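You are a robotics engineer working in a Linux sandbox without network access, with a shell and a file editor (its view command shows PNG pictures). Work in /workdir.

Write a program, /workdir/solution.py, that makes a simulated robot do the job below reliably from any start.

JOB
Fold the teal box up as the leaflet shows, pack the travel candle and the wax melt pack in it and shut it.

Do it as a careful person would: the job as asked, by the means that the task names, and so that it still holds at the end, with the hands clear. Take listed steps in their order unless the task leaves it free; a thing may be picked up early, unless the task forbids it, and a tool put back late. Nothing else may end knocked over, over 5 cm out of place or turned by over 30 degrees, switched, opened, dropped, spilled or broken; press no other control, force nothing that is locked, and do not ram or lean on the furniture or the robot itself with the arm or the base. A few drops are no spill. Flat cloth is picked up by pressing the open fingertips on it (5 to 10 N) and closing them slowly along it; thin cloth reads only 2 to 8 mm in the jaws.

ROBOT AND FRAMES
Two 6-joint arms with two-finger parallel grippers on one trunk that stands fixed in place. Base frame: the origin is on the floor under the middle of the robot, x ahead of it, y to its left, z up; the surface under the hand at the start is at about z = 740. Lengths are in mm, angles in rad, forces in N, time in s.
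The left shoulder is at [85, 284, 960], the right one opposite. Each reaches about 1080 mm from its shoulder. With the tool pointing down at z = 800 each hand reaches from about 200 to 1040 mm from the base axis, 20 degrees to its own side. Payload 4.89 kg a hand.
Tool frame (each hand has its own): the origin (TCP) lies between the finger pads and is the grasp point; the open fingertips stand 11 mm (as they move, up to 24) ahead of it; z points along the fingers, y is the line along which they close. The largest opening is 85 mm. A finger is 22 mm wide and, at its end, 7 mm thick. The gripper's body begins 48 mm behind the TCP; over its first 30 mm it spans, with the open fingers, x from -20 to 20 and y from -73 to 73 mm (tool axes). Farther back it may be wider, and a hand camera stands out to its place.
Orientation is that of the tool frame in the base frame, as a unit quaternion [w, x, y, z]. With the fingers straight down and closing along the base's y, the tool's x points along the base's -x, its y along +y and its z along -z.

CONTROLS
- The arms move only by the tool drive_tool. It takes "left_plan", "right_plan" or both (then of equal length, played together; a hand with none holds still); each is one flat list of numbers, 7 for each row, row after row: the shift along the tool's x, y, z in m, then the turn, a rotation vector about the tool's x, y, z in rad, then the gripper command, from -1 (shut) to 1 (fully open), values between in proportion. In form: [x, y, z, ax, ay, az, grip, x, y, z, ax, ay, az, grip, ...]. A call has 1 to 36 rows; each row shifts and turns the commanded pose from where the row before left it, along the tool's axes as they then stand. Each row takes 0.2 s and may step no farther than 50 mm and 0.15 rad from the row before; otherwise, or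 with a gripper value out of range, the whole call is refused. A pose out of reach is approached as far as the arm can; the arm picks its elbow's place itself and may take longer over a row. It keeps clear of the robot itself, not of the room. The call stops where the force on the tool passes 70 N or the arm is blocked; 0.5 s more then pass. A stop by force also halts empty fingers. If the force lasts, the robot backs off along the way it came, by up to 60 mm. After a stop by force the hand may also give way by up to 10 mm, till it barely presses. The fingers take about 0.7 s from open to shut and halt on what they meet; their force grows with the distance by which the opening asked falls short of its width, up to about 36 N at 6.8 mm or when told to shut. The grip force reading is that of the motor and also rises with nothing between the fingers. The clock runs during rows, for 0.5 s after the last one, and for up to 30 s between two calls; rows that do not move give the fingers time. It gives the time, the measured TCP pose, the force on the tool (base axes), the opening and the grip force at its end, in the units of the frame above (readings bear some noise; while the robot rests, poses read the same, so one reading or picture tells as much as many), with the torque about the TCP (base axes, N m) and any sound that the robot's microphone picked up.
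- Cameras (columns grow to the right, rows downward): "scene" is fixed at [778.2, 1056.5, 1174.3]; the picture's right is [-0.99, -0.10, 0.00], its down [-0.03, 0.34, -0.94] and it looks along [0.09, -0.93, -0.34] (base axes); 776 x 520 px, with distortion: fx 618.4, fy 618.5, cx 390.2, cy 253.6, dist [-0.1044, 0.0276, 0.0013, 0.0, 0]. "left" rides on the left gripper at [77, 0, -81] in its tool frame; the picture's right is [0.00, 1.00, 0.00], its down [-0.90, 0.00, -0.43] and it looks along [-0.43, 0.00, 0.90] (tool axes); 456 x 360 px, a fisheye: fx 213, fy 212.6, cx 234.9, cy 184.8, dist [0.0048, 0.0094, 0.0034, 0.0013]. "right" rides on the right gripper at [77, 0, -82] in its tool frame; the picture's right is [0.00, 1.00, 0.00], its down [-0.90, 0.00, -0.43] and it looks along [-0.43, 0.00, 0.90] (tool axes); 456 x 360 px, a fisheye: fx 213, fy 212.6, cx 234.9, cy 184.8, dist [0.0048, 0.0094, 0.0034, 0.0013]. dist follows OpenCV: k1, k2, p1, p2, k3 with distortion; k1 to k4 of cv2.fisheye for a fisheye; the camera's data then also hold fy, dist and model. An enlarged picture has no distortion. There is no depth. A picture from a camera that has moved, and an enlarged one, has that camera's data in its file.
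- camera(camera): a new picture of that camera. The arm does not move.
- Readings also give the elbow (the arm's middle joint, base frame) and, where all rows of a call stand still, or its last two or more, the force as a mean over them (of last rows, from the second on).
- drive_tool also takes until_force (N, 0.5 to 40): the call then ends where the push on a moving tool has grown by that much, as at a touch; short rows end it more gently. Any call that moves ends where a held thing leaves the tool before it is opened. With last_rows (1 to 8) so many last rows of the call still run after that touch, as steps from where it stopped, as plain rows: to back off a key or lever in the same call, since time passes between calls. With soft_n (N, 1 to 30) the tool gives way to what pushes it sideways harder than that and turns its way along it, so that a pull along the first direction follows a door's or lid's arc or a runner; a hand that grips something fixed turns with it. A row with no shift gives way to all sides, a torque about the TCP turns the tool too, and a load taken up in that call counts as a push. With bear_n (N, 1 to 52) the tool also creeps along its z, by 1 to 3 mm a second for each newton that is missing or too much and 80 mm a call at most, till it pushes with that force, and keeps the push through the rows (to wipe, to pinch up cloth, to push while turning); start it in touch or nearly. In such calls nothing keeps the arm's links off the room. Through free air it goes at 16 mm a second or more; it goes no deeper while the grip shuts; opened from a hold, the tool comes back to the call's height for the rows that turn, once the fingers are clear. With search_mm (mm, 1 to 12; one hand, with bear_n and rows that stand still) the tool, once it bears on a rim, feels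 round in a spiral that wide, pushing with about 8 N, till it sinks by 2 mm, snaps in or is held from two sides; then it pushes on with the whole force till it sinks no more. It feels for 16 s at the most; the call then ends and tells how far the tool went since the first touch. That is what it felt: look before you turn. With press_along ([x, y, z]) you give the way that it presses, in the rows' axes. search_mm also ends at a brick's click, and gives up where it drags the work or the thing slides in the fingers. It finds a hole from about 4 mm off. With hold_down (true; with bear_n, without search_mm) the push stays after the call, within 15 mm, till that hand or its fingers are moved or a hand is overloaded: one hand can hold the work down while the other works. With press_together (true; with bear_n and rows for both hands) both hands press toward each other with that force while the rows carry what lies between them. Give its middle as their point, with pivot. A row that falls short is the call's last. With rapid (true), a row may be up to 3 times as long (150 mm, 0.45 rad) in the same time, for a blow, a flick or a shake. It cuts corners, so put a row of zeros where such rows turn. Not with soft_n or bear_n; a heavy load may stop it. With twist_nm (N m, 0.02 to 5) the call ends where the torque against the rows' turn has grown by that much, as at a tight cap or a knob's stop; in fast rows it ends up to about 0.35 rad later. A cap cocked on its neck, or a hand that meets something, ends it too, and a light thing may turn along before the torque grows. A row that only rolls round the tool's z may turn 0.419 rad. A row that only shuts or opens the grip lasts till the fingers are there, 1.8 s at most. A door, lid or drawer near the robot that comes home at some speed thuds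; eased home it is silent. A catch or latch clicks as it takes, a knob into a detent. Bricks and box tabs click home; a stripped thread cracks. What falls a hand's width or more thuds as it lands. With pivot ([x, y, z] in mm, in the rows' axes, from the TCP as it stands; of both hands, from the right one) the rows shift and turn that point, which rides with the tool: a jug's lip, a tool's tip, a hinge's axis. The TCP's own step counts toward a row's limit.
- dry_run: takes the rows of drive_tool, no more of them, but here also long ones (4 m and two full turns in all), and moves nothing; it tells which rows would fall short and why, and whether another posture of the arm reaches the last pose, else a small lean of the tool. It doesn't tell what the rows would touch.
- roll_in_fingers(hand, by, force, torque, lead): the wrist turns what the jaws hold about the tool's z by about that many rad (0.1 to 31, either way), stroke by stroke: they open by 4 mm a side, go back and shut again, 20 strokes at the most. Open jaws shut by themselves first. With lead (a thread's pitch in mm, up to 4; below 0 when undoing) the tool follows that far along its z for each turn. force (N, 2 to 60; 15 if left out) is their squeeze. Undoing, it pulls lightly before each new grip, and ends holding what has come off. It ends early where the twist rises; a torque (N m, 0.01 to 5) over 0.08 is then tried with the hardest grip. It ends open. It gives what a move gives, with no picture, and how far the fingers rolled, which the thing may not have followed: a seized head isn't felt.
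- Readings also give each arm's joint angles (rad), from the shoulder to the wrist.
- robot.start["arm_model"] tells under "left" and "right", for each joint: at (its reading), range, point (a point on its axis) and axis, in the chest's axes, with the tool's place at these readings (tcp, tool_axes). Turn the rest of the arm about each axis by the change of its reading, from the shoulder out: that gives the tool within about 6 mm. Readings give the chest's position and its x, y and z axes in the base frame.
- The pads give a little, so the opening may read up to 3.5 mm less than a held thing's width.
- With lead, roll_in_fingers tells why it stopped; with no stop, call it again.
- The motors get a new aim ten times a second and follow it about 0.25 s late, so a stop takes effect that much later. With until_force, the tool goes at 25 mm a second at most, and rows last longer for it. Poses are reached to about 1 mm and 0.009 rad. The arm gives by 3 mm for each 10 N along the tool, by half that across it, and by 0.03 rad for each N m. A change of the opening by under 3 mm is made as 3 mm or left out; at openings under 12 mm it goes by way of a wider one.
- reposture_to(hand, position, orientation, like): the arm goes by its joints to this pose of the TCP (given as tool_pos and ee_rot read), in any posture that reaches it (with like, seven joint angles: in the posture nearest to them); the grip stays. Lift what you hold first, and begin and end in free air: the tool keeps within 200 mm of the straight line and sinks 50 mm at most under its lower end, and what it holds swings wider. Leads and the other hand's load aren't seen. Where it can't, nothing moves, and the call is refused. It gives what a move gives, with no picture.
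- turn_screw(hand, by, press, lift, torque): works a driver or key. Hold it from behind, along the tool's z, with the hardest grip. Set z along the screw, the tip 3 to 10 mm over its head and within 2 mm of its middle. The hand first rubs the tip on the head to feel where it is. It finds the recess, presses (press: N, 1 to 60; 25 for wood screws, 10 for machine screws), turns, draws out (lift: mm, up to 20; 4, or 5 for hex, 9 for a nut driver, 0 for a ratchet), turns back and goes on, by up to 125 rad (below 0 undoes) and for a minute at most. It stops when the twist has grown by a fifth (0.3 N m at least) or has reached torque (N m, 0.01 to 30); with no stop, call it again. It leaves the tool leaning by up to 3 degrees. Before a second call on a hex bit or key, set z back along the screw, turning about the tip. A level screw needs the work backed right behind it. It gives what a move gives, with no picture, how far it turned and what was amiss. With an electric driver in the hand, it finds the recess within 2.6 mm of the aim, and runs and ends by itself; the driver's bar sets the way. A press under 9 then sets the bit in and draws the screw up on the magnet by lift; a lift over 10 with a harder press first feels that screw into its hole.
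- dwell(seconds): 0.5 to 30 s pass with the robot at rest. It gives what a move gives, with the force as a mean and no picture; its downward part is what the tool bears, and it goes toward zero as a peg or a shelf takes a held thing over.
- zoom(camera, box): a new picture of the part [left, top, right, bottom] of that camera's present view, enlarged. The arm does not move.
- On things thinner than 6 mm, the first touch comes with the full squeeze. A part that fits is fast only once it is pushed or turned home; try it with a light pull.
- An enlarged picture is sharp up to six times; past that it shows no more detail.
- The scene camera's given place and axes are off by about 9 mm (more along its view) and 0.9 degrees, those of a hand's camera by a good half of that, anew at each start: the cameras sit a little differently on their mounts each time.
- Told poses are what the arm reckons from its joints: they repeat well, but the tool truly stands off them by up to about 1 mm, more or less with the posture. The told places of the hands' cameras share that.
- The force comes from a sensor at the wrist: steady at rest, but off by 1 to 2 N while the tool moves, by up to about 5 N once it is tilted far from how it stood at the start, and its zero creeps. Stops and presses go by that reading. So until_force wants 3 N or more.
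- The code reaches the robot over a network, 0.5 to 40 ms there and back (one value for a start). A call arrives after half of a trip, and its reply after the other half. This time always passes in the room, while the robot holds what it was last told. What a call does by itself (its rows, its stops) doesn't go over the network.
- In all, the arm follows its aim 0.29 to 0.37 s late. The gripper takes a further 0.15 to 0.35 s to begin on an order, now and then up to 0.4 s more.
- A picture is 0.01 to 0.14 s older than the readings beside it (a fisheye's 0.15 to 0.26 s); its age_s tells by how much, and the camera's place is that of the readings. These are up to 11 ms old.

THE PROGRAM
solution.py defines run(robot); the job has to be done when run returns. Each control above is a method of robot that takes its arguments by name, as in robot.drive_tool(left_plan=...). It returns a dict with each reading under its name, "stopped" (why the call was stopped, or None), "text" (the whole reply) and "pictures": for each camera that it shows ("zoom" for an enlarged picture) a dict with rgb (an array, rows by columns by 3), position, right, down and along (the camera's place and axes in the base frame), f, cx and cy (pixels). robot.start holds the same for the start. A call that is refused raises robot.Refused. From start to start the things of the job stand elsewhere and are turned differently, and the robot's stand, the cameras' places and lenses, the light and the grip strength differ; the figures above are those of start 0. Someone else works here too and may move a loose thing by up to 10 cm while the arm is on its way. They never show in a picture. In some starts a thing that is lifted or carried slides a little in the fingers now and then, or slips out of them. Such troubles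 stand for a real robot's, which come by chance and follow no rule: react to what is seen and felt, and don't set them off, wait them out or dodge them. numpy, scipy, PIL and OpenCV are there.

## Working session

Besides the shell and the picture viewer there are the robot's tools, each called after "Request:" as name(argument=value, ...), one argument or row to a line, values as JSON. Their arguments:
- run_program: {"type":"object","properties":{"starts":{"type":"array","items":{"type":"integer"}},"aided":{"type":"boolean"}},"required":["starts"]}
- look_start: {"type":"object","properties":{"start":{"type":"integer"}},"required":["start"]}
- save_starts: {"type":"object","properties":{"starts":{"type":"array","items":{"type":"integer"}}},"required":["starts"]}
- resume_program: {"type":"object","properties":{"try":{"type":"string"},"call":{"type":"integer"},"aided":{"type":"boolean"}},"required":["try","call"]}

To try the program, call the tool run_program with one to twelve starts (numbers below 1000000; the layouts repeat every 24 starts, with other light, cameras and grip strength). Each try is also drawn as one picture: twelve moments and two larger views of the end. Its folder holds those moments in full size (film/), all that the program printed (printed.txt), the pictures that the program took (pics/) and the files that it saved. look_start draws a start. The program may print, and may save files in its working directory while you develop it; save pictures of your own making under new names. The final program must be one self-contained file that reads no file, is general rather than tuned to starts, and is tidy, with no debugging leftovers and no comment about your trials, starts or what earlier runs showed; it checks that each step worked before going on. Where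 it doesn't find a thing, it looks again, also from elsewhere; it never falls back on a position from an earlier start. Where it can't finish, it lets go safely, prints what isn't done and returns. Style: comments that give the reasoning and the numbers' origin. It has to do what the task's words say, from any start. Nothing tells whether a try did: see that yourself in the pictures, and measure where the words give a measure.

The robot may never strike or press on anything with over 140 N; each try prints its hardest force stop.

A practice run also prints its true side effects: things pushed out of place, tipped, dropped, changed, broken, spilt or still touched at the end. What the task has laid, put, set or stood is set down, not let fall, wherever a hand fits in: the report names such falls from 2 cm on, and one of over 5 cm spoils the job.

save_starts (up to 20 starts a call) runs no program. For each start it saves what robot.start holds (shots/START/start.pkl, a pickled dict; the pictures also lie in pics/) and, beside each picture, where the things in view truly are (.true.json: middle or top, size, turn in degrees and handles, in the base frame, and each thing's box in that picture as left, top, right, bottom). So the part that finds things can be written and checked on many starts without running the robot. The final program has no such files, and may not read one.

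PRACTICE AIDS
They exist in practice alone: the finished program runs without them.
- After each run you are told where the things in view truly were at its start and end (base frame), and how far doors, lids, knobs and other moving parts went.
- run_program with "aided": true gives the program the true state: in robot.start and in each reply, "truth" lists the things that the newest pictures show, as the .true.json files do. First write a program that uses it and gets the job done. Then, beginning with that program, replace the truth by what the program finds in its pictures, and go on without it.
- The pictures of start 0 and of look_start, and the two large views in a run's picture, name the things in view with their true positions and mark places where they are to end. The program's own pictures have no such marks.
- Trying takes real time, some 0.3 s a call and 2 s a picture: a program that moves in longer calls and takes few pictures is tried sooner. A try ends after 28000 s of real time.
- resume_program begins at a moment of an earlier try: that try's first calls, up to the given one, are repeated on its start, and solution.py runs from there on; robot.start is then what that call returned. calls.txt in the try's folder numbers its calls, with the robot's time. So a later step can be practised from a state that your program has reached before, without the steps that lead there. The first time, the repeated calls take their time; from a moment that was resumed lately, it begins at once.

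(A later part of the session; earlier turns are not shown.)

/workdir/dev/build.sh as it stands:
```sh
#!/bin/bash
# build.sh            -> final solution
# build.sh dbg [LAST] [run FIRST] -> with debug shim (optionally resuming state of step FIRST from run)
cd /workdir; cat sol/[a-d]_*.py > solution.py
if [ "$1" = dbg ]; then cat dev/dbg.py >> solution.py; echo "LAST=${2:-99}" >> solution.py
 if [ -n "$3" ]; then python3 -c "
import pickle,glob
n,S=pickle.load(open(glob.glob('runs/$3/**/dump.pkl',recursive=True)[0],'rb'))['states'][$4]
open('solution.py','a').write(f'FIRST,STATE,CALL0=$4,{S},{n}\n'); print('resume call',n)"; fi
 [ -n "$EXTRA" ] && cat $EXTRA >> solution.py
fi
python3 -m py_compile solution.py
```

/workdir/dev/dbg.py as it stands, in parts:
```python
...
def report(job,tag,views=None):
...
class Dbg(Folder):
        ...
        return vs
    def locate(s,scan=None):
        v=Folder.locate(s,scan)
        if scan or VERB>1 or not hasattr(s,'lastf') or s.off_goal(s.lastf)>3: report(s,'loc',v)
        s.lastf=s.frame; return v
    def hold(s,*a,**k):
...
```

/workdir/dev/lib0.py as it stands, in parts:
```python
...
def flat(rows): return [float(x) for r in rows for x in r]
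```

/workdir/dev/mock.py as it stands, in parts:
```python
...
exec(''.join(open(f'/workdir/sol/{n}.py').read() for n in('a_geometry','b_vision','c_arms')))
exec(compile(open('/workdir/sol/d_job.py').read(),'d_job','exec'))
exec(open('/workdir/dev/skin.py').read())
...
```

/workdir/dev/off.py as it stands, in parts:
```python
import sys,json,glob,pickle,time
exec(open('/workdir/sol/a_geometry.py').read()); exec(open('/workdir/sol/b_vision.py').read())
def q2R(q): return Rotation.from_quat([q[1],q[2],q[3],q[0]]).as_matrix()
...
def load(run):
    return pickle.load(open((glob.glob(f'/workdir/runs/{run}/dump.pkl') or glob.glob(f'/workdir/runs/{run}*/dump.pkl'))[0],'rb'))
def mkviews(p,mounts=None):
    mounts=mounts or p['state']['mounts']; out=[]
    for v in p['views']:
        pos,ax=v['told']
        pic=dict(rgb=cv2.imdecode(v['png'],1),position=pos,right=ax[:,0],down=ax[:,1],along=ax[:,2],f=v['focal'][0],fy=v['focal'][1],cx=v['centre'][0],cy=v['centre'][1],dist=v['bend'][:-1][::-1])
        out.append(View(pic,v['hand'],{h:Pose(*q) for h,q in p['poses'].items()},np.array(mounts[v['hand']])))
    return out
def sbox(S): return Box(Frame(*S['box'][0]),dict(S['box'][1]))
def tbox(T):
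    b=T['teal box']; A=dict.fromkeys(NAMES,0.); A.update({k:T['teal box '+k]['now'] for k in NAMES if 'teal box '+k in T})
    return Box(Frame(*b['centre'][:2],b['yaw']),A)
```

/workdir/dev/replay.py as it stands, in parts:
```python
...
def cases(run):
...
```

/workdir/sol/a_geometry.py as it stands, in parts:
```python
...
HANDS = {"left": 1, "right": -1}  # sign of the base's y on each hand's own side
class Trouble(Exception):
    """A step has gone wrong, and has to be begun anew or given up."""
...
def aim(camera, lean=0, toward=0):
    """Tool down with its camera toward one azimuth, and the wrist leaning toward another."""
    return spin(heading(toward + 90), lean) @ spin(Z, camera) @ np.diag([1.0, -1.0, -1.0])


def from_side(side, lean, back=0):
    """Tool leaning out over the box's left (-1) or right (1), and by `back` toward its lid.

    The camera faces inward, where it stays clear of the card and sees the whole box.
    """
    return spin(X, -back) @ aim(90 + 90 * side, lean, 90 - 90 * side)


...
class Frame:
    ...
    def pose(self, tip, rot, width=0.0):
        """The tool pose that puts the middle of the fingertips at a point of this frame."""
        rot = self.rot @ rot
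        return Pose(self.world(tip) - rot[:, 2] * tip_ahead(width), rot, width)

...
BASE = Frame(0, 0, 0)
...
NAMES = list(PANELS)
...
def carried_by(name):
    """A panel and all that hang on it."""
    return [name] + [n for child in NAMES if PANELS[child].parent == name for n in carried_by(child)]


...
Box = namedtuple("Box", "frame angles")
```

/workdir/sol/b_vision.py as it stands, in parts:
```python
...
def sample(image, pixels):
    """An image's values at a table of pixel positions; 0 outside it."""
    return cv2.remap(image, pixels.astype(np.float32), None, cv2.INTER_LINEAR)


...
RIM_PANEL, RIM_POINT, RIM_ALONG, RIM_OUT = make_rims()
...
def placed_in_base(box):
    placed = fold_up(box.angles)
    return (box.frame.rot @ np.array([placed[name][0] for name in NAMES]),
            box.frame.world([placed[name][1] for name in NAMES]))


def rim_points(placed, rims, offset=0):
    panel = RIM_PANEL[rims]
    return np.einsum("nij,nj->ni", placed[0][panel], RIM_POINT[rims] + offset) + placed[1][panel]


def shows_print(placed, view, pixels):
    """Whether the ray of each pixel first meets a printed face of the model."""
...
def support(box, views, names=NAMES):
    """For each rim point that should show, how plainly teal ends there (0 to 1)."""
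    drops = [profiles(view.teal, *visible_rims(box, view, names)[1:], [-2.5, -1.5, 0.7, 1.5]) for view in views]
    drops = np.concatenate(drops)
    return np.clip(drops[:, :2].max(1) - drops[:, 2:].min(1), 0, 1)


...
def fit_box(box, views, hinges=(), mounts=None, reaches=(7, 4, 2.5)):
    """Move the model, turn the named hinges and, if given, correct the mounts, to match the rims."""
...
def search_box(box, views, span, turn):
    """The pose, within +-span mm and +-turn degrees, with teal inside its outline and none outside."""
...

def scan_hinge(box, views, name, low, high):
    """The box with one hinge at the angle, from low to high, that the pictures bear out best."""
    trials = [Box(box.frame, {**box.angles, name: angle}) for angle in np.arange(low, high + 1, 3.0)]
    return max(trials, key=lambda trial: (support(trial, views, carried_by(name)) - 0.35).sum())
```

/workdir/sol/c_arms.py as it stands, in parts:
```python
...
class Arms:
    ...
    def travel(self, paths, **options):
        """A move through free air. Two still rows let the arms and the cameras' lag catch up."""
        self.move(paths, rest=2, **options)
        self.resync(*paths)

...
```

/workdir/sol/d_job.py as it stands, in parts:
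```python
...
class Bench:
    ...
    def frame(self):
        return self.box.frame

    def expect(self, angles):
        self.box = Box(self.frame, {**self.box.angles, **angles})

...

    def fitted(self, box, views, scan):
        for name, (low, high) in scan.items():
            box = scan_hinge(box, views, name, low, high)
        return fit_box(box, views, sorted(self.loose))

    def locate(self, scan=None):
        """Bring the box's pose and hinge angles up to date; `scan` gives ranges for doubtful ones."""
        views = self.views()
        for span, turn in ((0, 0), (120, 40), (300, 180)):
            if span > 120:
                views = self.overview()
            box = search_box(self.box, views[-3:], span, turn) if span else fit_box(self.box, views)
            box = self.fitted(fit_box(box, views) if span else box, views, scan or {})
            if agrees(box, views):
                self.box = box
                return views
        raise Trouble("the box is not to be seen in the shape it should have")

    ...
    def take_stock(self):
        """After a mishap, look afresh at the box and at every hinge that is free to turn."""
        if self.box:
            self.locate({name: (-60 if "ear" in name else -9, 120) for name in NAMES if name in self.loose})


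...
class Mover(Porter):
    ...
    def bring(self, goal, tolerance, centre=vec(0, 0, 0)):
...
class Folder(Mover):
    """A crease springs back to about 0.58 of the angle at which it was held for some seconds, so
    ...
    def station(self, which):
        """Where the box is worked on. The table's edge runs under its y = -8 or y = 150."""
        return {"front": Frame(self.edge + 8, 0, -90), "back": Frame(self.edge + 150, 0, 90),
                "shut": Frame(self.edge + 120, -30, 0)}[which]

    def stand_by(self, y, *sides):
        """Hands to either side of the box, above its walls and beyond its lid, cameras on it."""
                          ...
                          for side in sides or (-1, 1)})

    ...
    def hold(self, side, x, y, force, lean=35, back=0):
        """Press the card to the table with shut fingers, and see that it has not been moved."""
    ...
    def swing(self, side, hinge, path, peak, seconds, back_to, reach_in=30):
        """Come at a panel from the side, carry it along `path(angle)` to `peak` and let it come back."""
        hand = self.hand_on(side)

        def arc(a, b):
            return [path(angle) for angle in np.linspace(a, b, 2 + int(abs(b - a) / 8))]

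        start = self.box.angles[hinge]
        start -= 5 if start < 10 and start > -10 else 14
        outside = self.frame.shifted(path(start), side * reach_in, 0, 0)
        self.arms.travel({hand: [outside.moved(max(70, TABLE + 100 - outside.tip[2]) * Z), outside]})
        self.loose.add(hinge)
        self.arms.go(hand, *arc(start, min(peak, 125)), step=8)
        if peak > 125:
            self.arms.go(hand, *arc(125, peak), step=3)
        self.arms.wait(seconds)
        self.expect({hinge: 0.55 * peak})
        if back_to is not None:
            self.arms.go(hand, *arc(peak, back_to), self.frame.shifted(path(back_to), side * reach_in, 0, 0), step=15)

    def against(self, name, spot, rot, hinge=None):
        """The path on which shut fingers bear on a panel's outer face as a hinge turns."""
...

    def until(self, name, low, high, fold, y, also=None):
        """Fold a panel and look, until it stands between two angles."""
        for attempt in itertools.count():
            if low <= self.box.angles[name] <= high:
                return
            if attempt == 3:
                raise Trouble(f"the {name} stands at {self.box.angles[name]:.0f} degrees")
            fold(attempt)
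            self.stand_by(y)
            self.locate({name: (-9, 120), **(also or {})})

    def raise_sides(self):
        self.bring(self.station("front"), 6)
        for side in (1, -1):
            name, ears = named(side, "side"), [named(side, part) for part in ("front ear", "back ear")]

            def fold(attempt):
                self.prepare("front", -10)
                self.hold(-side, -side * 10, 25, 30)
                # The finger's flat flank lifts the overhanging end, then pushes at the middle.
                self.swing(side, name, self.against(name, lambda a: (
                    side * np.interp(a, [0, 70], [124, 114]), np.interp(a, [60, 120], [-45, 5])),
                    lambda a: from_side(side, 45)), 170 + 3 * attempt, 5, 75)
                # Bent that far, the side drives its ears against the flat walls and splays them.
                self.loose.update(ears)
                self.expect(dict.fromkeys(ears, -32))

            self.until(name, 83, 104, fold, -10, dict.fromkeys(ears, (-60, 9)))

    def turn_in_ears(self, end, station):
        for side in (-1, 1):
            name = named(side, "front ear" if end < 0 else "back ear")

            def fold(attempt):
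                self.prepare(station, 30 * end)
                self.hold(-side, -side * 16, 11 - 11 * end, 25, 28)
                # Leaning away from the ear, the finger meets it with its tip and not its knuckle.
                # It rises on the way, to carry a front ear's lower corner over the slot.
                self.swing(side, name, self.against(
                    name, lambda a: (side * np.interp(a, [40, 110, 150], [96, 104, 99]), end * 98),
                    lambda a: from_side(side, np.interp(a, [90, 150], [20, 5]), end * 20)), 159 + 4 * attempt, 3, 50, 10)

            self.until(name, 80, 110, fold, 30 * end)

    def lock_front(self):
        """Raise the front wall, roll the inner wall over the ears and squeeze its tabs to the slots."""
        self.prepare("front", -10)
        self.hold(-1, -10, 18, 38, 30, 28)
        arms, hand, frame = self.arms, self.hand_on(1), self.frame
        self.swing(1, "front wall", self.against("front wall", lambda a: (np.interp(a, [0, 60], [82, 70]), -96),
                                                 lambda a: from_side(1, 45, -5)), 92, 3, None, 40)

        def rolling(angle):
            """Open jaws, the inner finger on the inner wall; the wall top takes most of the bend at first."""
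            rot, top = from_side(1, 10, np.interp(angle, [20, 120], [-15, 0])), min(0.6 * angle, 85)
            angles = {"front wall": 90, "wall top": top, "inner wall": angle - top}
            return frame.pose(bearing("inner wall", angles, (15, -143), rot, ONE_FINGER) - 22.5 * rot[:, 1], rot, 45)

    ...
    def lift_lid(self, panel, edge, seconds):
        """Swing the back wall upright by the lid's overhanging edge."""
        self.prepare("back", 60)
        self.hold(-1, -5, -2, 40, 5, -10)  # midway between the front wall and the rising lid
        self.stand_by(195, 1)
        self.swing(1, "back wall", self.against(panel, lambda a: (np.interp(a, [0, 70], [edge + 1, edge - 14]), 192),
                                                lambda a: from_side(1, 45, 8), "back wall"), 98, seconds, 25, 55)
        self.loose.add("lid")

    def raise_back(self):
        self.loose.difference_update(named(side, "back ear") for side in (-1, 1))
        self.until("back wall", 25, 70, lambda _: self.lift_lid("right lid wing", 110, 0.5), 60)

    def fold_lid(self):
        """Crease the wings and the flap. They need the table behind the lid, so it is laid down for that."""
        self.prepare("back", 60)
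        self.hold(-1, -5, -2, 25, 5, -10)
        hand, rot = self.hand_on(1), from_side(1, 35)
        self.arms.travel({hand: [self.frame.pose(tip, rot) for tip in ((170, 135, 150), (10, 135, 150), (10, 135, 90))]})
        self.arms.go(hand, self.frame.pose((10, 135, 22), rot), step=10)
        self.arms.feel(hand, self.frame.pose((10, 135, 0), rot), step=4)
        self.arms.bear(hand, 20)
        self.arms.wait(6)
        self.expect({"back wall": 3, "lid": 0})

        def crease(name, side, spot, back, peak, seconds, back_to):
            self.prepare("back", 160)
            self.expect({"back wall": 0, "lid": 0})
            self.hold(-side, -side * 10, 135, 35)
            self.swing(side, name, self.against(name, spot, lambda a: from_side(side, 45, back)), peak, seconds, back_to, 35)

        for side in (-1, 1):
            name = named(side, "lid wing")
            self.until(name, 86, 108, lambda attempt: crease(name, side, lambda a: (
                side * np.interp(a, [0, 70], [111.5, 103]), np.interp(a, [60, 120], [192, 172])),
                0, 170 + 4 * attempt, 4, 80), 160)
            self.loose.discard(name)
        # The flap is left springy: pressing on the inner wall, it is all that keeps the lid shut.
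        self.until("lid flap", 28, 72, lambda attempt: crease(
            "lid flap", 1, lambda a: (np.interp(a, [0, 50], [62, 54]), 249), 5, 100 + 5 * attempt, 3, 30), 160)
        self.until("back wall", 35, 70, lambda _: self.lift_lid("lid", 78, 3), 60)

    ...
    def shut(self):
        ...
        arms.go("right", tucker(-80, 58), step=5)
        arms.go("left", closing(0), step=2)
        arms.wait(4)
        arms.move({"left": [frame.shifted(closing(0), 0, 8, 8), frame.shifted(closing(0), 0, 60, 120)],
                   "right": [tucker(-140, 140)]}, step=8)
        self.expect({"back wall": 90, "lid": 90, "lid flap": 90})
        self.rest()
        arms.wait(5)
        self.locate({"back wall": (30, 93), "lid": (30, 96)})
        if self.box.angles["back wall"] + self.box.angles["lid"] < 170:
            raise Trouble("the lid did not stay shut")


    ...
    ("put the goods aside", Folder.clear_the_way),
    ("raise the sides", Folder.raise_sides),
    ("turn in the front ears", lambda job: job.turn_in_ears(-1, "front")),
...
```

```bash
cd /workdir && python3 - <<'EOF'
import re
s=open('sol/b_vision.py').read()
i=s.index('def scan_hinge')
s=s[:i]+'''def scan_hinge(box, views, name, low, high):
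    """The box with one hinge at the angle, from low to high, whose outline covers the teal best."""
    trials = [Box(box.frame, {**box.angles, name: angle}) for angle in np.arange(low, high + 1, 4.0)]
    placed, scores = [placed_in_base(trial) for trial in trials], np.zeros(len(trials))
    rims = np.flatnonzero(np.isin(RIM_PANEL, [NAMES.index(n) for n in carried_by(name)]))
    swept = np.concatenate([rim_points(p, rims) for p in placed])
    for view in views:
        pixels = np.unique(np.round(view.pixels(swept) / 2), axis=0) * 2
        evidence = sample((view.teal - 0.5) * view.clear, pixels[None])[0]
        scores += [shows_print(p, view, pixels) @ evidence for p in placed]
    return trials[scores.argmax()]
'''
open('sol/b_vision.py','w').write(s)
EOF
cat > /tmp/t.py <<'EOF'
exec(open('/workdir/dev/replay.py').read().split("if __name__")[0])
def agrees(box,views): 
    seen=support(box,views)>.4; return seen.mean()
for s in sys.argv[1:]:
    D=load(f'049_start{s}/'); P=[p for p in D['pics'] if len(p['views'])==2 and p['state']['box']]
    o=f'{s}:'; done=set()
    for p,scan in cases(f'049_start{s}'):
        n=list(scan)[0]
        if n in done: continue
        done.add(n)
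        q=[x for x in P if x['n']<p['n']][-1]   # pictures before the fold, state after it
        vs=mkviews(q); t=tbox(q['truth']); L=p['state']['loose']; b=fit_box(sbox(p['state']),vs,L); b1=b
        for name,r in scan.items(): b1=scan_hinge(b1,vs,name,*r)
        b2=fit_box(b1,vs,L)
        o+=f" {''.join(w[0] for w in n.split())} {t.angles[n]:.0f}[{b1.angles[n]:.0f},{b2.angles[n]:.0f}]{agrees(b2,vs):.2f}"+('!!' if abs(b2.angles[n]-t.angles[n])>5 or np.linalg.norm(b2.frame.origin-t.frame.origin)>4 else '')
    if 11 in D['states']:
        p,q=P[-1],P[-2]
        for x in (p,q):
            vs=mkviews(x); t=tbox(x['truth']); L=p['state']['loose']; b=fit_box(sbox(p['state']),vs,L); t0=time.time()
            o+=f"\n    shut true {t.angles['back wall']:.0f},{t.angles['lid']:.0f},{t.angles['lid flap']:.0f}"
            for k in range(2):
                for name in ('back wall','lid','lid flap'): b=scan_hinge(b,vs,name,-9,100)
                b=fit_box(b,vs,L)
                o+=f" [{b.angles['back wall']:.0f},{b.angles['lid']:.0f},{b.angles['lid flap']:.0f}] {agrees(b,vs):.2f} {np.linalg.norm(b.frame.origin-t.frame.origin):.0f}mm {time.time()-t0:.0f}s"
    print(o,flush=True)
EOF
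export OMP_NUM_THREADS=1; (python3 /tmp/t.py 24 27 29 31 > /tmp/o1 &  python3 /tmp/t.py 38 40 41 42 > /tmp/o2; wait); cat /tmp/o1 /tmp/o2
```

```text
24: rs 0[19,1]0.70 ls 0[-1,-1]0.81 lfe -34[95,96]0.80!! rfe -27[-9,-26]0.78 lbe -34[-9,-31]0.68 rbe -27[-9,-27]0.70 bw 0[-9,0]0.70 llw 0[-1,-0]0.74 rlw 1[-1,-1]0.75 lf 0[-5,-2]0.74
27: rs 0[7,2]0.73 ls 0[3,4]0.81 lfe -34[95,97]0.82!! rfe -34[95,95]0.81!! lbe -34[63,59]0.75!! rbe -34[91,92]0.71!! bw 0[-9,2]0.78 llw 0[-5,-1]0.79 rlw 1[-1,-1]0.77 lf 0[-1,3]0.75
29: rs -0[3,-1]0.89 ls 0[7,1]0.93 lfe -34[-9,-32]0.97 rfe -36[107,108]0.92!! lbe -34[63,60]0.92!! rbe -36[63,54]0.93!! bw -0[-9,-0]0.94 llw 0[-5,-2]0.95 rlw 1[3,3]0.95 lf 0[-5,-1]0.94
31: rs -0[7,3]0.85 ls 0[3,2]0.89 lfe -29[107,108]0.89!! rfe -21[-9,-21]0.92 lbe -29[-9,-29]0.85 rbe -21[-9,-22]0.85 bw 0[-5,2]0.89 llw 0[-1,0]0.94 rlw 1[-5,-2]0.87 lf 0[-1,3]0.89
38: rs -0[-1,-1]0.88 ls 0[3,-2]0.94 lfe -20[-9,-20]0.98 rfe -37[95,95]0.93!! lbe -20[-9,-21]0.90 rbe -37[87,86]0.88!! bw -0[-5,-1]0.91 llw 0[-1,1]0.94 rlw 1[-1,2]0.93 lf 0[-1,1]0.93
40: rs -0[3,0]0.86 ls 0[-1,-2]0.91 lfe -36[-9,-2]0.93!! rfe -21[-9,-20]0.99 lbe -36[75,74]0.87!! rbe -21[-9,-22]0.91 bw 0[-5,-1]0.93 llw 0[3,2]0.98 rlw 1[-1,-1]0.96 lf 0[-1,3]0.97
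41: rs -0[-1,2]0.81 ls 0[-5,-4]0.90 lfe -28[-9,-28]0.88 rfe -13[-9,-12]0.86 lbe -28[-9,-30]0.75 rbe -13[-9,-13]0.78 bw 0[-9,-0]0.74 llw 0[7,8]0.92!! rlw 1[-9,-5]0.92!! lf 0[-9,-11]0.84!!
42: rs -0[-1,1]0.87 ls 0[3,4]0.86 lfe -34[95,96]0.88!! rfe -36[95,96]0.91!! lbe -34[-9,-33]0.93 rbe -36[67,66]0.86!! bw 0[-5,2]0.90 llw 0[-5,-1]0.95 rlw 1[-1,1]0.93 lf 0[-1,2]0.94
```

```bash
cd /workdir && sed -i "s/if 11 in D/if 100 in D/; s/for name,r in scan.items(): b1=scan_hinge(b1,vs,name,\*r)/for name in scan: b1=scan_hinge(b1,vs,name,-60 if 'ear' in name else -12,120)/" /tmp/t.py
export OMP_NUM_THREADS=1; (python3 /tmp/t.py 24 27 29 31 32 > /tmp/o1 &  python3 /tmp/t.py 38 40 41 42 44 > /tmp/o2; wait); cat /tmp/o1 /tmp/o2
```

```text
24: rs 0[12,1]0.70 ls 0[0,-1]0.81 lfe -34[-32,-33]0.83 rfe -27[-28,-26]0.78 lbe -34[-28,-32]0.68 rbe -27[-28,-27]0.70 bw 0[-12,0]0.70 llw 0[0,-0]0.74 rlw 1[-4,-1]0.75 lf 0[-4,-2]0.73
    shut true 87,91,88 [89,89,75] 0.94 2mm 1s [87,95,11] 0.95 2mm 2s
    shut true 43,0,54 [107,101,35] 0.57 2mm 1s [101,76,44] 0.64 2mm 2s
27: rs 0[8,2]0.73 ls 0[12,4]0.81 lfe -34[-36,-34]0.86 rfe -34[-36,-34]0.84 lbe -34[-36,-35]0.79 rbe -34[-32,-34]0.77 bw 0[-8,2]0.77 llw 0[-4,-1]0.79 rlw 1[-4,-1]0.77 lf 0[-4,2]0.74
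29: rs -0[0,-1]0.89 ls 0[0,0]0.93 lfe -34[-32,-32]0.98 rfe -36[-36,-36]0.97 lbe -34[-36,-34]0.97 rbe -36[-36,-37]0.97 bw -0[-8,-0]0.94 llw 0[-4,-2]0.95 rlw 1[4,3]0.95 lf 0[-4,-1]0.94
    shut true 87,93,86 [86,93,21] 0.90 2mm 1s [86,94,31] 0.90 2mm 2s
    shut true 44,1,56 [-7,65,89] 0.73 2mm 1s [19,35,36] 0.71 1mm 2s
31: rs -0[4,3]0.85 ls 0[4,2]0.89 lfe -29[-32,-30]0.94 rfe -21[-20,-21]0.92 lbe -29[-28,-29]0.85 rbe -21[-20,-22]0.85 bw 0[-8,2]0.88 llw 0[-4,0]0.94 rlw 1[-4,-2]0.87 lf 0[0,3]0.89
    shut true 88,92,88 [82,97,-3] 0.68 4mm 1s [81,98,15] 0.71 4mm 2s
    shut true 43,0,55 [2,57,36] 0.73 4mm 1s [10,46,41] 0.67 4mm 2s
32: rs -0[4,1]0.85 ls 0[4,2]0.93 lfe -32[-32,-33]0.97 rfe -33[-36,-34]0.96 lbe -32[-32,-32]0.93 rbe -33[-36,-34]0.82 bw 0[-4,2]0.93 llw 0[-4,-1]0.95 rlw 1[-4,0]0.95 lf 0[-4,2]0.95
    shut true 87,93,87 [89,92,-4] 0.85 3mm 1s [88,91,79] 0.93 3mm 2s
    shut true 44,0,55 [0,57,66] 0.71 4mm 1s [23,31,38] 0.70 4mm 2s
38: rs -0[0,-1]0.88 ls 0[0,-2]0.94 lfe -20[-20,-20]0.98 rfe -37[-36,-36]0.97 lbe -20[-24,-21]0.90 rbe -37[-36,-38]0.93 bw -0[-4,-1]0.91 llw 0[0,1]0.94 rlw 1[0,2]0.93 lf 0[0,2]0.93
    shut true 87,90,88 [88,90,47] 0.92 2mm 1s [88,90,67] 0.92 2mm 2s
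    shut true 44,1,58 [2,58,40] 0.67 2mm 1s [12,48,24] 0.64 2mm 2s
40: rs -0[0,0]0.86 ls 0[-4,-3]0.91 lfe -36[-36,-35]0.98 rfe -21[-20,-21]0.99 lbe -36[-36,-37]0.92 rbe -21[-24,-22]0.92 bw 0[-4,-1]0.93 llw 0[0,2]0.98 rlw 1[-4,-1]0.96 lf 0[0,3]0.97
    shut true 87,90,88 [85,92,43] 0.96 1mm 1s [85,92,39] 0.96 1mm 2s
    shut true 44,1,55 [3,59,22] 0.77 1mm 1s [12,47,26] 0.73 1mm 2s
41: rs -0[0,2]0.81 ls 0[-4,-4]0.91 lfe -28[-28,-28]0.88 rfe -13[-12,-12]0.86 lbe -28[-32,-31]0.75 rbe -13[-16,-13]0.79 bw 0[-8,-0]0.74 llw 0[8,8]0.92!! rlw 1[-8,-5]0.92!! lf 0[-12,-11]0.83!!
    shut true 87,91,88 [89,90,67] 0.93 2mm 1s [89,94,20] 0.93 2mm 2s
    shut true 44,1,54 [5,55,25] 0.76 1mm 1s [27,27,27] 0.85 1mm 2s
42: rs -0[0,1]0.87 ls 0[4,4]0.86 lfe -34[-36,-35]0.92 rfe -36[-36,-37]0.94 lbe -34[-36,-33]0.93 rbe -36[-36,-37]0.88 bw 0[-8,2]0.90 llw 0[-4,-1]0.95 rlw 1[0,1]0.92 lf 0[-4,1]0.94
    shut true 87,91,88 [90,89,19] 0.92 4mm 1s [90,89,19] 0.92 4mm 2s
    shut true 43,1,55 [-5,66,37] 0.73 4mm 1s [3,56,40] 0.76 3mm 2s
44: rs -0[4,2]0.88 ls 0[0,0]0.94 lfe -20[-20,-20]0.99 rfe -13[-12,-13]0.99 lbe -20[-20,-21]0.94 rbe -13[-12,-15]0.91 bw -0[-8,1]0.95 llw 0[-4,-0]0.98 rlw 1[0,1]0.97 lf 0[4,5]0.96
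    shut true 87,91,88 [82,96,75] 0.93 1mm 1s [82,95,83] 0.92 1mm 2s
    shut true 44,1,55 [2,57,40] 0.74 2mm 1s [24,31,30] 0.71 2mm 2s
```

```bash
cd /workdir && python3 - <<'EOF'
s=open('sol/b_vision.py').read()
i=s.index('def scan_hinge')
s=s[:i]+'''def scan_hinge(box, views, name):
    """The box with a hinge at the angle at which the model covers the teal best."""
    # The lid makes up for a wrong angle of the back wall, so the two are scanned together, more coarsely.
    names = [name, "lid"] if name == "back wall" else [name]
    ticks = np.arange(-56 if "ear" in name else -8, 113, 4.0 * len(names))
    trials = [Box(box.frame, {**box.angles, **dict(zip(names, angles))})
              for angles in itertools.product(ticks, repeat=len(names))]
    placed, scores = [placed_in_base(trial) for trial in trials], np.zeros(len(trials))
    rims = np.flatnonzero(np.isin(RIM_PANEL, [NAMES.index(n) for n in carried_by(name)]))
    swept, spacing = np.concatenate([rim_points(p, rims) for p in placed]), 2 * len(names) ** 1.5
    for view in views:
        pixels = np.unique(np.round(view.pixels(swept) / spacing), axis=0) * spacing
        evidence = sample((view.teal - 0.5) * view.clear, pixels[None])[0]
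        scores += [shows_print(p, view, pixels) @ evidence for p in placed]
    return trials[scores.argmax()]
'''
open('sol/b_vision.py','w').write(s)
EOF
cat > /tmp/t.py <<'EOF'
exec(open('/workdir/dev/replay.py').read().split("if __name__")[0])
def agrees(box,views): 
    seen=support(box,views)>.4; return seen.mean()
for s in sys.argv[1:]:
    D=load(f'049_start{s}/'); P=[p for p in D['pics'] if len(p['views'])==2 and p['state']['box']]
    o=f'{s}:'; T=[]
    for p,scan in cases(f'049_start{s}'):
        if 'back wall' in scan: T+=[(p,p),(p,[x for x in P if x['n']<p['n']][-1])]
    if 100 in D['states']: T+=[(P[-1],P[-1]),(P[-1],P[-2])]
    for p,x in T:
        vs=mkviews(x); t=tbox(x['truth']); L=p['state']['loose']; t0=time.time(); b=fit_box(sbox(p['state']),vs,L)
        b1=scan_hinge(b,vs,'back wall'); b=fit_box(b1,vs,L)
        o+=f"\n   true {t.angles['back wall']:.0f},{t.angles['lid']:.0f} scan {b1.angles['back wall']:.0f},{b1.angles['lid']:.0f} fit {b.angles['back wall']:.0f},{b.angles['lid']:.0f} sup {agrees(b,vs):.2f} {np.linalg.norm(b.frame.origin-t.frame.origin):.0f}mm {time.time()-t0:.0f}s"
    print(o,flush=True)
EOF
export OMP_NUM_THREADS=1; (python3 /tmp/t.py 24 29 31 32 > /tmp/o1 &  python3 /tmp/t.py 38 41 42 44 > /tmp/o2; wait); paste /tmp/o1 /tmp/o2
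```

```text
24:	38:
   true 40,1 scan 48,-8 fit 41,-0 sup 0.68 3mm 8s	   true 40,1 scan 40,0 fit 38,2 sup 0.90 1mm 5s
   true 0,-0 scan 0,0 fit 0,-1 sup 0.70 2mm 7s	   true -0,0 scan 0,0 fit -1,1 sup 0.91 0mm 5s
   true 44,1 scan 48,0 fit 46,-1 sup 0.72 2mm 6s	   true 45,1 scan 40,8 fit 43,3 sup 0.88 1mm 4s
   true 10,0 scan 8,8 fit 11,-1 sup 0.69 2mm 6s	   true 12,0 scan 16,-8 fit 9,3 sup 0.94 1mm 4s
   true 87,91 scan 88,96 fit 89,90 sup 0.94 2mm 2s	   true 87,90 scan 88,96 fit 88,90 sup 0.91 2mm 2s
   true 43,0 scan 48,-8 fit 44,-1 sup 0.91 1mm 2s	   true 44,1 scan 40,8 fit 47,-2 sup 0.81 2mm 2s
29:	41:
   true 41,1 scan 40,0 fit 40,1 sup 0.89 1mm 6s	   true 40,1 scan 48,-8 fit 43,-2 sup 0.83 4mm 5s
   true -0,0 scan 0,0 fit 0,-0 sup 0.94 1mm 5s	   true 0,-0 scan 0,0 fit 0,-1 sup 0.74 3mm 5s
   true 45,1 scan 40,8 fit 46,-0 sup 0.88 1mm 5s	   true 45,1 scan 40,8 fit 47,-1 sup 0.82 4mm 4s
   true 10,0 scan 16,-8 fit 9,0 sup 0.94 1mm 4s	   true 10,0 scan 8,0 fit 10,0 sup 0.75 4mm 4s
   true 87,93 scan 88,96 fit 86,83 sup 0.72 2mm 2s	   true 87,91 scan 96,88 fit 89,90 sup 0.93 2mm 2s
   true 44,1 scan 40,8 fit 45,-0 sup 0.91 2mm 2s	   true 44,1 scan 32,16 fit 43,2 sup 0.84 1mm 2s
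31:	42:
   true 40,1 scan 40,0 fit 40,1 sup 0.76 1mm 9s	   true 40,1 scan 40,0 fit 41,0 sup 0.78 0mm 5s
   true 0,0 scan 8,-8 fit 2,-2 sup 0.89 1mm 7s	   true 0,-0 scan 0,0 fit 2,-2 sup 0.90 2mm 5s
   true 44,1 scan 40,8 fit 47,-1 sup 0.77 1mm 5s	   true 44,1 scan 40,8 fit 48,-3 sup 0.77 1mm 5s
   true 10,0 scan 8,8 fit 11,-1 sup 0.89 1mm 4s	   true 9,0 scan 8,8 fit 11,-3 sup 0.89 3mm 4s
   true 88,92 scan 96,88 fit 91,88 sup 0.77 4mm 2s	   true 87,91 scan 96,88 fit 89,90 sup 0.91 3mm 2s
   true 43,0 scan 40,8 fit 41,5 sup 0.83 4mm 2s	   true 43,1 scan 40,8 fit 48,-4 sup 0.86 4mm 2s
32:	44:
   true 40,1 scan 40,0 fit 41,0 sup 0.83 1mm 5s	   true 41,1 scan 40,0 fit 41,0 sup 0.89 0mm 5s
   true 0,-0 scan 0,0 fit 2,-1 sup 0.93 1mm 5s	   true -0,0 scan 0,0 fit 1,-0 sup 0.95 0mm 5s
   true 45,1 scan 48,0 fit 49,-3 sup 0.78 2mm 4s	   true 45,1 scan 40,8 fit 45,1 sup 0.91 1mm 4s
   true 10,0 scan 8,8 fit 11,-1 sup 0.93 1mm 4s	   true 10,0 scan 16,-8 fit 10,1 sup 0.97 1mm 4s
   true 87,93 scan 96,88 fit 88,91 sup 0.92 3mm 2s	   true 87,91 scan 80,104 fit 82,96 sup 0.91 1mm 2s
   true 44,0 scan 40,8 fit 48,-4 sup 0.86 4mm 2s	   true 44,1 scan 40,8 fit 48,-3 sup 0.88 2mm 2s
```

```bash
cd /workdir && cat > /tmp/t.py <<'EOF'
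exec(open('/workdir/dev/replay.py').read().split("if __name__")[0])
for s in sys.argv[1:]:
    D=load(f'049_start{s}/'); P=[p for p in D['pics'] if len(p['views'])==2 and p['state']['box']]
    o=f'{s}:'; T=[]; done=set()
    for p,scan in cases(f'049_start{s}'):
        n=list(scan)[0]
        if n in done: continue
        done.add(n); T+=[(p,p,list(scan)),(p,[x for x in P if x['n']<p['n']][-1],list(scan))]
    if 100 in D['states']: T+=[(P[-1],P[-1],['back wall']),(P[-1],P[-2],['back wall'])]
    for p,x,names in T:
        vs=mkviews(x); t=tbox(x['truth']); L=p['state']['loose']; a=b=fit_box(sbox(p['state']),vs,L)
        for n in names: b=scan_hinge(b,vs,n)
        b=fit_box(b,vs,L); n=names[0]
        sa,sb=(support(k,vs).mean() for k in (a,b)); best=a if sa>sb else b
        err=max(abs(best.angles[k]-t.angles[k]) for k in names+['lid']*(n=='back wall'))
        if err>5 or (abs(a.angles[n]-b.angles[n])>6 and abs(sa-sb)<.02): o+=f"\n   c{x['n']} {n} true {t.angles[n]:.0f} a {a.angles[n]:.0f} {sa:.3f} b {b.angles[n]:.0f} {sb:.3f} err {err:.0f}"
    print(o,len(T),flush=True)
EOF
export OMP_NUM_THREADS=1; (python3 /tmp/t.py 24 27 29 31 32 34 > /tmp/o1 &  python3 /tmp/t.py 35 38 40 41 42 44 > /tmp/o2; wait); cat /tmp/o1 /tmp/o2
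```

```text
24: 22
27: 20
29: 22
31: 22
32: 22
34: 22
35: 14
38: 22
40: 22
41:
   c88 right side true -0 a 94 0.580 b 2 0.722 err 5
   c247 left lid wing true 0 a 91 0.728 b 8 0.814 err 8
   c262 right lid wing true 1 a 104 0.723 b -5 0.809 err 7
   c277 lid flap true 0 a 35 0.705 b -11 0.755 err 11 22
42: 22
44: 22
```

```bash
cd /workdir && python3 - <<'EOF'
s=open('sol/d_job.py').read()
def rep(a,b,n=1):
    global s
    assert s.count(a)==n,(a,s.count(a))
    s=s.replace(a,b)
rep('''    def fitted(self, box, views, scan):
        for name, (low, high) in scan.items():
            box = scan_hinge(box, views, name, low, high)
        return fit_box(box, views, sorted(self.loose))

    def locate(self, scan=None):
        """Bring the box's pose and hinge angles up to date; `scan` gives ranges for doubtful ones."""
''','''    def fitted(self, box, views, doubtful):
        """The better of two fits: from the angles expected, and from a scan of the doubtful hinges."""
        expected = box = fit_box(box, views, sorted(self.loose))
        for name in doubtful:
            box = scan_hinge(box, views, name)
        return max(expected, fit_box(box, views, sorted(self.loose)), key=lambda fit: support(fit, views).mean())

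    def locate(self, *doubtful):
        """Bring the box's pose and hinge angles up to date, searching ever more widely for it."""
''')
rep('''            box = search_box(self.box, views[-3:], span, turn) if span else fit_box(self.box, views)
            box = self.fitted(fit_box(box, views) if span else box, views, scan or {})
            if agrees(box, views):
                self.box = box
                return views
''','''            box = fit_box(search_box(self.box, views[-3:], span, turn), views) if span else self.box
            box = self.fitted(box, views, doubtful)
            if agrees(box, views):
                self.box = box
                return
''')
rep('''            self.locate({name: (-60 if "ear" in name else -9, 120) for name in NAMES if name in self.loose})''',
    '''            self.locate(*[name for name in NAMES if name in self.loose])''')
rep('''    def until(self, name, low, high, fold, y, also=None):
        """Fold a panel and look, until it stands between two angles."""
        for attempt in itertools.count():
            if low <= self.box.angles[name] <= high:
                return
''','''    def until(self, name, least, fold, y, also=()):
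        """Fold a panel and look, until it stays at the least angle that the next steps need."""
        for attempt in itertools.count():
            if self.box.angles[name] >= least:
                return
''')
rep('''self.locate({name: (-9, 120), **(also or {})})''','''self.locate(name, *also)''')
rep('''    def raise_sides(self):
        self.bring(self.station("front"), 6)
''','''    def lay_out(self):
        """Bring the blank to the edge, and correct the mounts again in the poses that measure the folds."""
        self.bring(self.station("front"), 6)
        self.arms.travel({hand: [BASE.pose((self.edge + 70, side * 120, 140), aim(180, 14, side * 90))]
                          for hand, side in HANDS.items()})
        views, mounts = self.views(), dict(self.mounts)
        for y in (110, -10):
            self.stand_by(y)
            views += self.views()
        box = fit_box(self.box, views, mounts=mounts, reaches=(14, 8, 4, 2.5))
        if not agrees(box, views, share=0.75):
            raise Trouble("the box has been moved")
        self.box, self.mounts = box, mounts

    def raise_sides(self):
''')
rep('side * np.interp(a, [0, 70], [124, 114])','side * np.interp(a, [0, 45], [121, 114])')
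rep('self.until(name, 83, 104, fold, -10, dict.fromkeys(ears, (-60, 9)))','self.until(name, 83, fold, -10, ears)')
rep('self.until(name, 80, 110, fold, 30 * end)','self.until(name, 80, fold, 30 * end)')
rep('(np.interp(a, [0, 60], [82, 70]), -96)','(np.interp(a, [0, 60], [79, 70]), -96)')
rep('[edge + 1, edge - 14]','[edge - 2, edge - 14]')
rep('self.until("back wall", 25, 70, lambda','self.until("back wall", 25, lambda')
rep('''        self.expect({"back wall": 3, "lid": 0})
''','''        self.expect({"back wall": 8, "lid": 0})
''')
rep('''            self.expect({"back wall": 0, "lid": 0})
            self.hold(-side, -side * 10, 135, 35)
            self.swing(side, name, self.against(name, spot, lambda a: from_side(side, 45, back)), peak, seconds, back_to, 35)
''','''            self.hold(-side, -side * 10, 135, 35)
            sprung = {hinge: self.box.angles[hinge] for hinge in ("back wall", "lid")}
            self.expect(dict.fromkeys(sprung, 0))
            self.swing(side, name, self.against(name, spot, lambda a: from_side(side, 45, back)), peak, seconds, back_to, 35)
            self.expect(sprung)
''')
rep('self.until(name, 86, 108, lambda','self.until(name, 86, lambda')
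rep('np.interp(a, [0, 70], [111.5, 103])','np.interp(a, [0, 45], [109, 103])')
rep('self.until("lid flap", 28, 72, lambda','self.until("lid flap", 35, lambda')
rep('np.interp(a, [0, 50], [62, 54])','np.interp(a, [0, 50], [56, 49])')
rep('self.until("back wall", 35, 70, lambda','self.until("back wall", 35, lambda')
rep('self.locate({"back wall": (30, 93), "lid": (30, 96)})','self.locate("back wall")')
rep('''    ("raise the sides", Folder.raise_sides),''','''    ("lay the blank over the table's edge", Folder.lay_out),
    ("raise the sides", Folder.raise_sides),''')
open('sol/d_job.py','w').write(s)
s=open('dev/dbg.py').read()
rep('''    def locate(s,scan=None):
        v=Folder.locate(s,scan)
''','''    def lay_out(s):
        Folder.lay_out(s); report(s,'calib',s.seen); print('   mounts',{h:np.round(m,1).tolist() for h,m in s.mounts.items()})
    def locate(s,*scan):
        Folder.locate(s,*scan); v=s.seen
''')
rep("s.lastf=s.frame; return v","s.lastf=s.frame")
open('dev/dbg.py','w').write(s)
EOF
grep -n "locate(" sol/d_job.py; cat dev/mock.py | head -50
```

```text
63:    def locate(self, *doubtful):
112:            self.locate(*[name for name in NAMES if name in self.loose])
314:            self.locate()
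328:            self.locate()
334:        self.locate()
348:        self.locate()
380:        self.locate()
432:            self.locate(name, *also)
517:        self.locate()
646:        self.locate("back wall")
"""kinematic dry run of the folding steps: hand-hand and hand-table clearance per program line"""
import sys,traceback; sys.path.insert(0,'/workdir/dev')
import kin
exec(''.join(open(f'/workdir/sol/{n}.py').read() for n in('a_geometry','b_vision','c_arms')))
exec(compile(open('/workdir/sol/d_job.py').read(),'d_job','exec'))
exec(open('/workdir/dev/skin.py').read())
class Fake:
    class Refused(Exception): pass
    def __init__(s):
        s.p={h:Pose(vec(600,sg*330,940),aim(180),0.) for h,sg in HANDS.items()}; s.q={h:None for h in HANDS}; s.start=s.reply(); s.worst={}; s.t=0; s.floor=3; s.n=0
    def reply(s,why=None):
        o={'stopped':why,'text':'','heard':'click click'}
        for h,p in s.p.items():
            x,y,z,w=Rotation.from_matrix(p.rot).as_quat(); o.update({h+'_tool_pos':p.tcp,h+'_ee_rot':[w,x,y,z],h+'_grip_width':max(p.width,9.8)})
        return o
    def dry_run(s,**k): return {'text':''}
    def dwell(s,seconds): s.t+=seconds; return s.reply()
    def drive_tool(s,until_force=None,**k):
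        plans={h:np.reshape(k[h+'_plan'],(-1,7)) for h in HANDS if h+'_plan' in k}; s.t+=.7; s.n+=1
        where=' < '.join(f'{f.name}:{f.lineno}' for f in reversed(traceback.extract_stack()) if f.filename=='d_job' and f.name not in('<lambda>','fold','until'))
        for i in range(len(list(plans.values())[0])):
            s.t+=.2
            for h,r in plans.items():
                p=s.p[h]; s.p[h]=Pose(p.tcp+p.rot@r[i,:3]*1000,p.rot@cv2.Rodrigues(r[i,3:6])[0],(r[i,6]+1)*42.5)
                if until_force and s.p[h].tip[2]<TABLE+s.floor: return s.reply('as was asked')
            b={}
            for h,p in s.p.items():
                s.q[h],ok=kin.ARM[h].ik(p.tcp,p.rot,s.q[h]); b[h]=kin.ARM[h].balls(s.q[h],p.width)
                if not ok: s.worst.setdefault(where+' IKFAIL '+h,(-99,''))
            a,c=b['left'],b['right']; d=np.linalg.norm(a[:,None,:3]-c[None,:,:3],axis=2)-a[:,None,3]-c[None,:,3]
            u,v=np.unravel_index(d.argmin(),d.shape); L,R=s.p['left'],s.p['right']
            if d.min()<s.worst.get(where,(LIM,))[0]: s.worst[where]=(round(d.min()),np.round((a[u,:3]-L.tcp)@L.rot).tolist(),np.round((c[v,:3]-R.tcp)@R.rot).tolist())
            if not s.job.quiet:
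              g=handgap(L,R) if np.linalg.norm(L.tcp-R.tcp)<260 else 99
              if g<s.worst.get(where+' HANDS',(18,))[0]: s.worst[where+' HANDS']=(g,)
              for h,p in s.p.items():
                j=s.job; boxes=[j.box]; skip=set(j.skip) if h in plans else set()
                if j.moving and h not in plans: boxes=[Box(j.frame,{**j.box.angles,j.moving[0]:a}) for a in np.linspace(*j.moving[1:],5)] if i==0 else []
                elif h not in plans and i: continue
                for b in boxes:
                    for parts,sk in((('pad','back'),skip|({'base','lid','back wall'} if p.tip[2]<TABLE+12 else set())),(('link','body','cam','pack'),skip)):
                        g=boxgap(b,p,sk,parts); key=f'{where} {h} {g[1:]}'
                        if g[0]<s.worst.get(key,(BLIM,))[0]: s.worst[key]=(g[0],)
        return s.reply()
BLIM=5
LIM=15
class Mock(Folder):
    moving=None; skip=(); quiet=False
    def swing(s,side,hinge,path,peak,*a):
        s.moving=(hinge,s.box.angles[hinge],min(peak,160)); s.skip=carried_by(hinge); b=s.box
```

```bash
cd /workdir && python3 - <<'EOF'
s=open('sol/d_job.py').read()
a='''        start = self.box.angles[hinge]
        start -= 5 if start < 10 and start > -10 else 14
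'''
b='''        # Begin behind the panel by what its angle may be off: little if it lies flat.
        start = self.box.angles[hinge] - (5 if abs(self.box.angles[hinge]) < 10 else 14)
'''
assert a in s
open('sol/d_job.py','w').write(s.replace(a,b))
EOF
sed -n 50,80p dev/mock.py
```

```text
        s.moving=(hinge,s.box.angles[hinge],min(peak,160)); s.skip=carried_by(hinge); b=s.box
        for ang in np.linspace(b.angles[hinge],min(peak,155),8):
            g=boxgap(Box(b.frame,{**b.angles,hinge:ang}),path(ang),(),('link','body','cam','pack'))
            if g[0]<3: s.robot.worst[f'swing {hinge} {ang:.0f} {g[1:]}']=g[:1]
        Folder.swing(s,side,hinge,path,peak,*a); s.moving=None; s.skip=()
    def drag(s,*a):
        s.quiet=True; Folder.drag(s,*a); s.quiet=False
    def views(s,*h): s.robot.t+=.1; return []
    def locate(s,scan=None):
        for n,(lo,hi) in (scan or {}).items():
            if hi>100 and 'flap' not in n and n!='back wall': s.expect({n:90})
        return []
    def bring(s,goal,*a):
        if s.box.angles['front wall']>45: Folder.bring(s,goal,*a)
        s.box=Box(goal,s.box.angles)
fit_box=lambda box,*a,**k:box
agrees=lambda *a:True
if __name__=='__main__':
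  for edge in map(float,sys.argv[1:]):
    r=Fake(); j=r.job=Mock(r); j.edge=edge; j.box=Box(Frame(edge,0,-90),dict.fromkeys(NAMES,0.))
    for k,(title,step) in enumerate(STEPS):
        if k in(0,1,9): continue
        r.worst={}; t=r.t
        try: step(j)
        except Trouble as e: print('TROUBLE',e)
        print('##',edge,k,title,round(r.t-t),'s',r.n)
        for w,v in r.worst.items(): print('   ',v,w)
```

```bash
cd /workdir && python3 - <<'EOF'
s=open('dev/mock.py').read()
s=s.replace('''    def locate(s,scan=None):
        for n,(lo,hi) in (scan or {}).items():
            if hi>100 and 'flap' not in n and n!='back wall': s.expect({n:90})
''','''    def locate(s,*scan):
        for n in scan[:1]:
            if 'flap' not in n and n!='back wall': s.expect({n:90})
''').replace('agrees=lambda *a:True','agrees=lambda *a,**k:True').replace('k in(0,1,9)','k in(0,1,10,11)')
open('dev/mock.py','w').write(s)
EOF
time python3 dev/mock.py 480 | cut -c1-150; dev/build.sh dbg
```

```text
## 480.0 2 lay the blank over the table's edge 9 s 3
## 480.0 3 raise the sides 64 s 21
    (4.4,) hold:394 < raise_sides:463 left ('pad', 'base')
    (4.1,) swing:412 < raise_sides:463 right ('pad', 'base')
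    (4.1,) swing:416 < raise_sides:463 right ('pad', 'base')
    (4.4,) hold:394 < raise_sides:463 right ('pad', 'base')
    (4.1,) swing:412 < raise_sides:463 left ('pad', 'base')
    (4.1,) swing:416 < raise_sides:463 left ('pad', 'base')
## 480.0 4 turn in the front ears 59 s 39
## 480.0 5 roll the front wall over 42 s 53
    (2.6,) hold:394 < lock_front:483 left ('pad', 'base')
    (4.0,) hold:396 < lock_front:483 left ('body', 'left back ear')
    (4.0,) swing:408 < lock_front:485 left ('body', 'left back ear')
    (4.0,) swing:410 < lock_front:485 left ('body', 'left back ear')
    (1.0,) swing:410 < lock_front:485 right ('back', 'right front ear')
    (4.0,) lock_front:498 left ('body', 'left back ear')
    (-1.3,) lock_front:498 right ('pad', 'front wall')
    (-1.3,) lock_front:498 right ('pad', 'inner wall')
    (-1.5,) lock_front:498 right ('back', 'inner wall')
    (4.0,) lock_front:500 left ('body', 'left back ear')
    (-1.1,) lock_front:500 right ('pad', 'inner wall')
    (-1.5,) lock_front:500 right ('pad', 'front wall')
    (3.1,) lock_front:500 right ('link', 'inner wall')
    (4.0,) lock_front:503 left ('body', 'left back ear')
    (-1.5,) lock_front:503 right ('pad', 'front wall')
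    (-1.5,) lock_front:503 right ('link', 'inner wall')
    (-1.5,) lock_front:503 right ('back', 'front wall')
    (-1.4,) lock_front:503 right ('back', 'wall top')
    (4.0,) lock_front:505 left ('body', 'left back ear')
    (-1.5,) lock_front:505 right ('pad', 'front wall')
    (-1.3,) lock_front:505 right ('link', 'inner wall')
    (-1.5,) lock_front:505 right ('back', 'front wall')
    (4.0,) lock_front:506 left ('body', 'left back ear')
    (-0.5,) lock_front:506 right ('pad', 'right front ear')
    (4.0,) lock_front:511 left ('body', 'left back ear')
    (-1.5,) lock_front:511 right ('pad', 'front wall')
    (-1.4,) lock_front:511 right ('link', 'inner wall')
    (4.0,) lock_front:512 left ('body', 'left back ear')
    (4.8,) lock_front:512 right ('pad', 'front wall')
## 480.0 6 press its tabs home 40 s 66
    (-1.4,) seat_tabs:526 right ('pad', 'wall top')
    (-1.2,) seat_tabs:527 right ('pad', 'wall top')
## 480.0 7 turn in the back ears 60 s 84
## 480.0 8 raise the back wall 33 s 94
## 480.0 9 fold the lid's wings and flap 145 s 138
    (-1.5,) fold_lid:552 left ('pad', 'lid')
    (-1.5,) fold_lid:552 left ('link', 'lid flap')
    (-1.5,) fold_lid:553 left ('pad', 'lid')
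    (-1.5,) fold_lid:553 left ('link', 'lid')
    (-1.4,) fold_lid:553 left ('back', 'lid')
    (-1.5,) fold_lid:554 left ('link', 'lid')
    (-1.5,) fold_lid:555 left ('link', 'lid')
    (2.2,) stand_by:373 < prepare:379 < crease:560 < fold_lid:569 left ('pad', 'lid')
    (3.7,) hold:388 < crease:561 < fold_lid:569 left ('pad', 'lid')
    (-1.4,) hold:394 < crease:561 < fold_lid:569 left ('pad', 'lid')
    (2.9,) swing:412 < crease:564 < fold_lid:569 right ('pad', 'lid')
    (2.9,) swing:416 < crease:564 < fold_lid:569 right ('pad', 'lid')
    (2.2,) stand_by:373 < fold_lid:569 left ('pad', 'lid')
    (3.7,) hold:388 < crease:561 < fold_lid:569 right ('pad', 'lid')
    (-1.4,) hold:394 < crease:561 < fold_lid:569 right ('pad', 'lid')
    (2.9,) swing:412 < crease:564 < fold_lid:569 left ('pad', 'lid')
    (2.9,) swing:416 < crease:564 < fold_lid:569 left ('pad', 'lid')
    (2.2,) stand_by:373 < fold_lid:569 right ('pad', 'lid')
    (3.7,) hold:388 < crease:561 < fold_lid:574 right ('pad', 'lid')
    (-1.4,) hold:394 < crease:561 < fold_lid:574 right ('pad', 'lid')
    (2.2,) stand_by:373 < fold_lid:574 right ('pad', 'lid')
    (2.6,) swing:408 < lift_lid:539 < fold_lid:576 right ('body', 'lid flap')
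    (2.6,) swing:410 < lift_lid:539 < fold_lid:576 right ('body', 'lid flap')
    (2.6,) swing:416 < lift_lid:539 < fold_lid:576 right ('body', 'lid flap')
real	0m32.803s
user	0m32.882s
sys	0m0.107s
```

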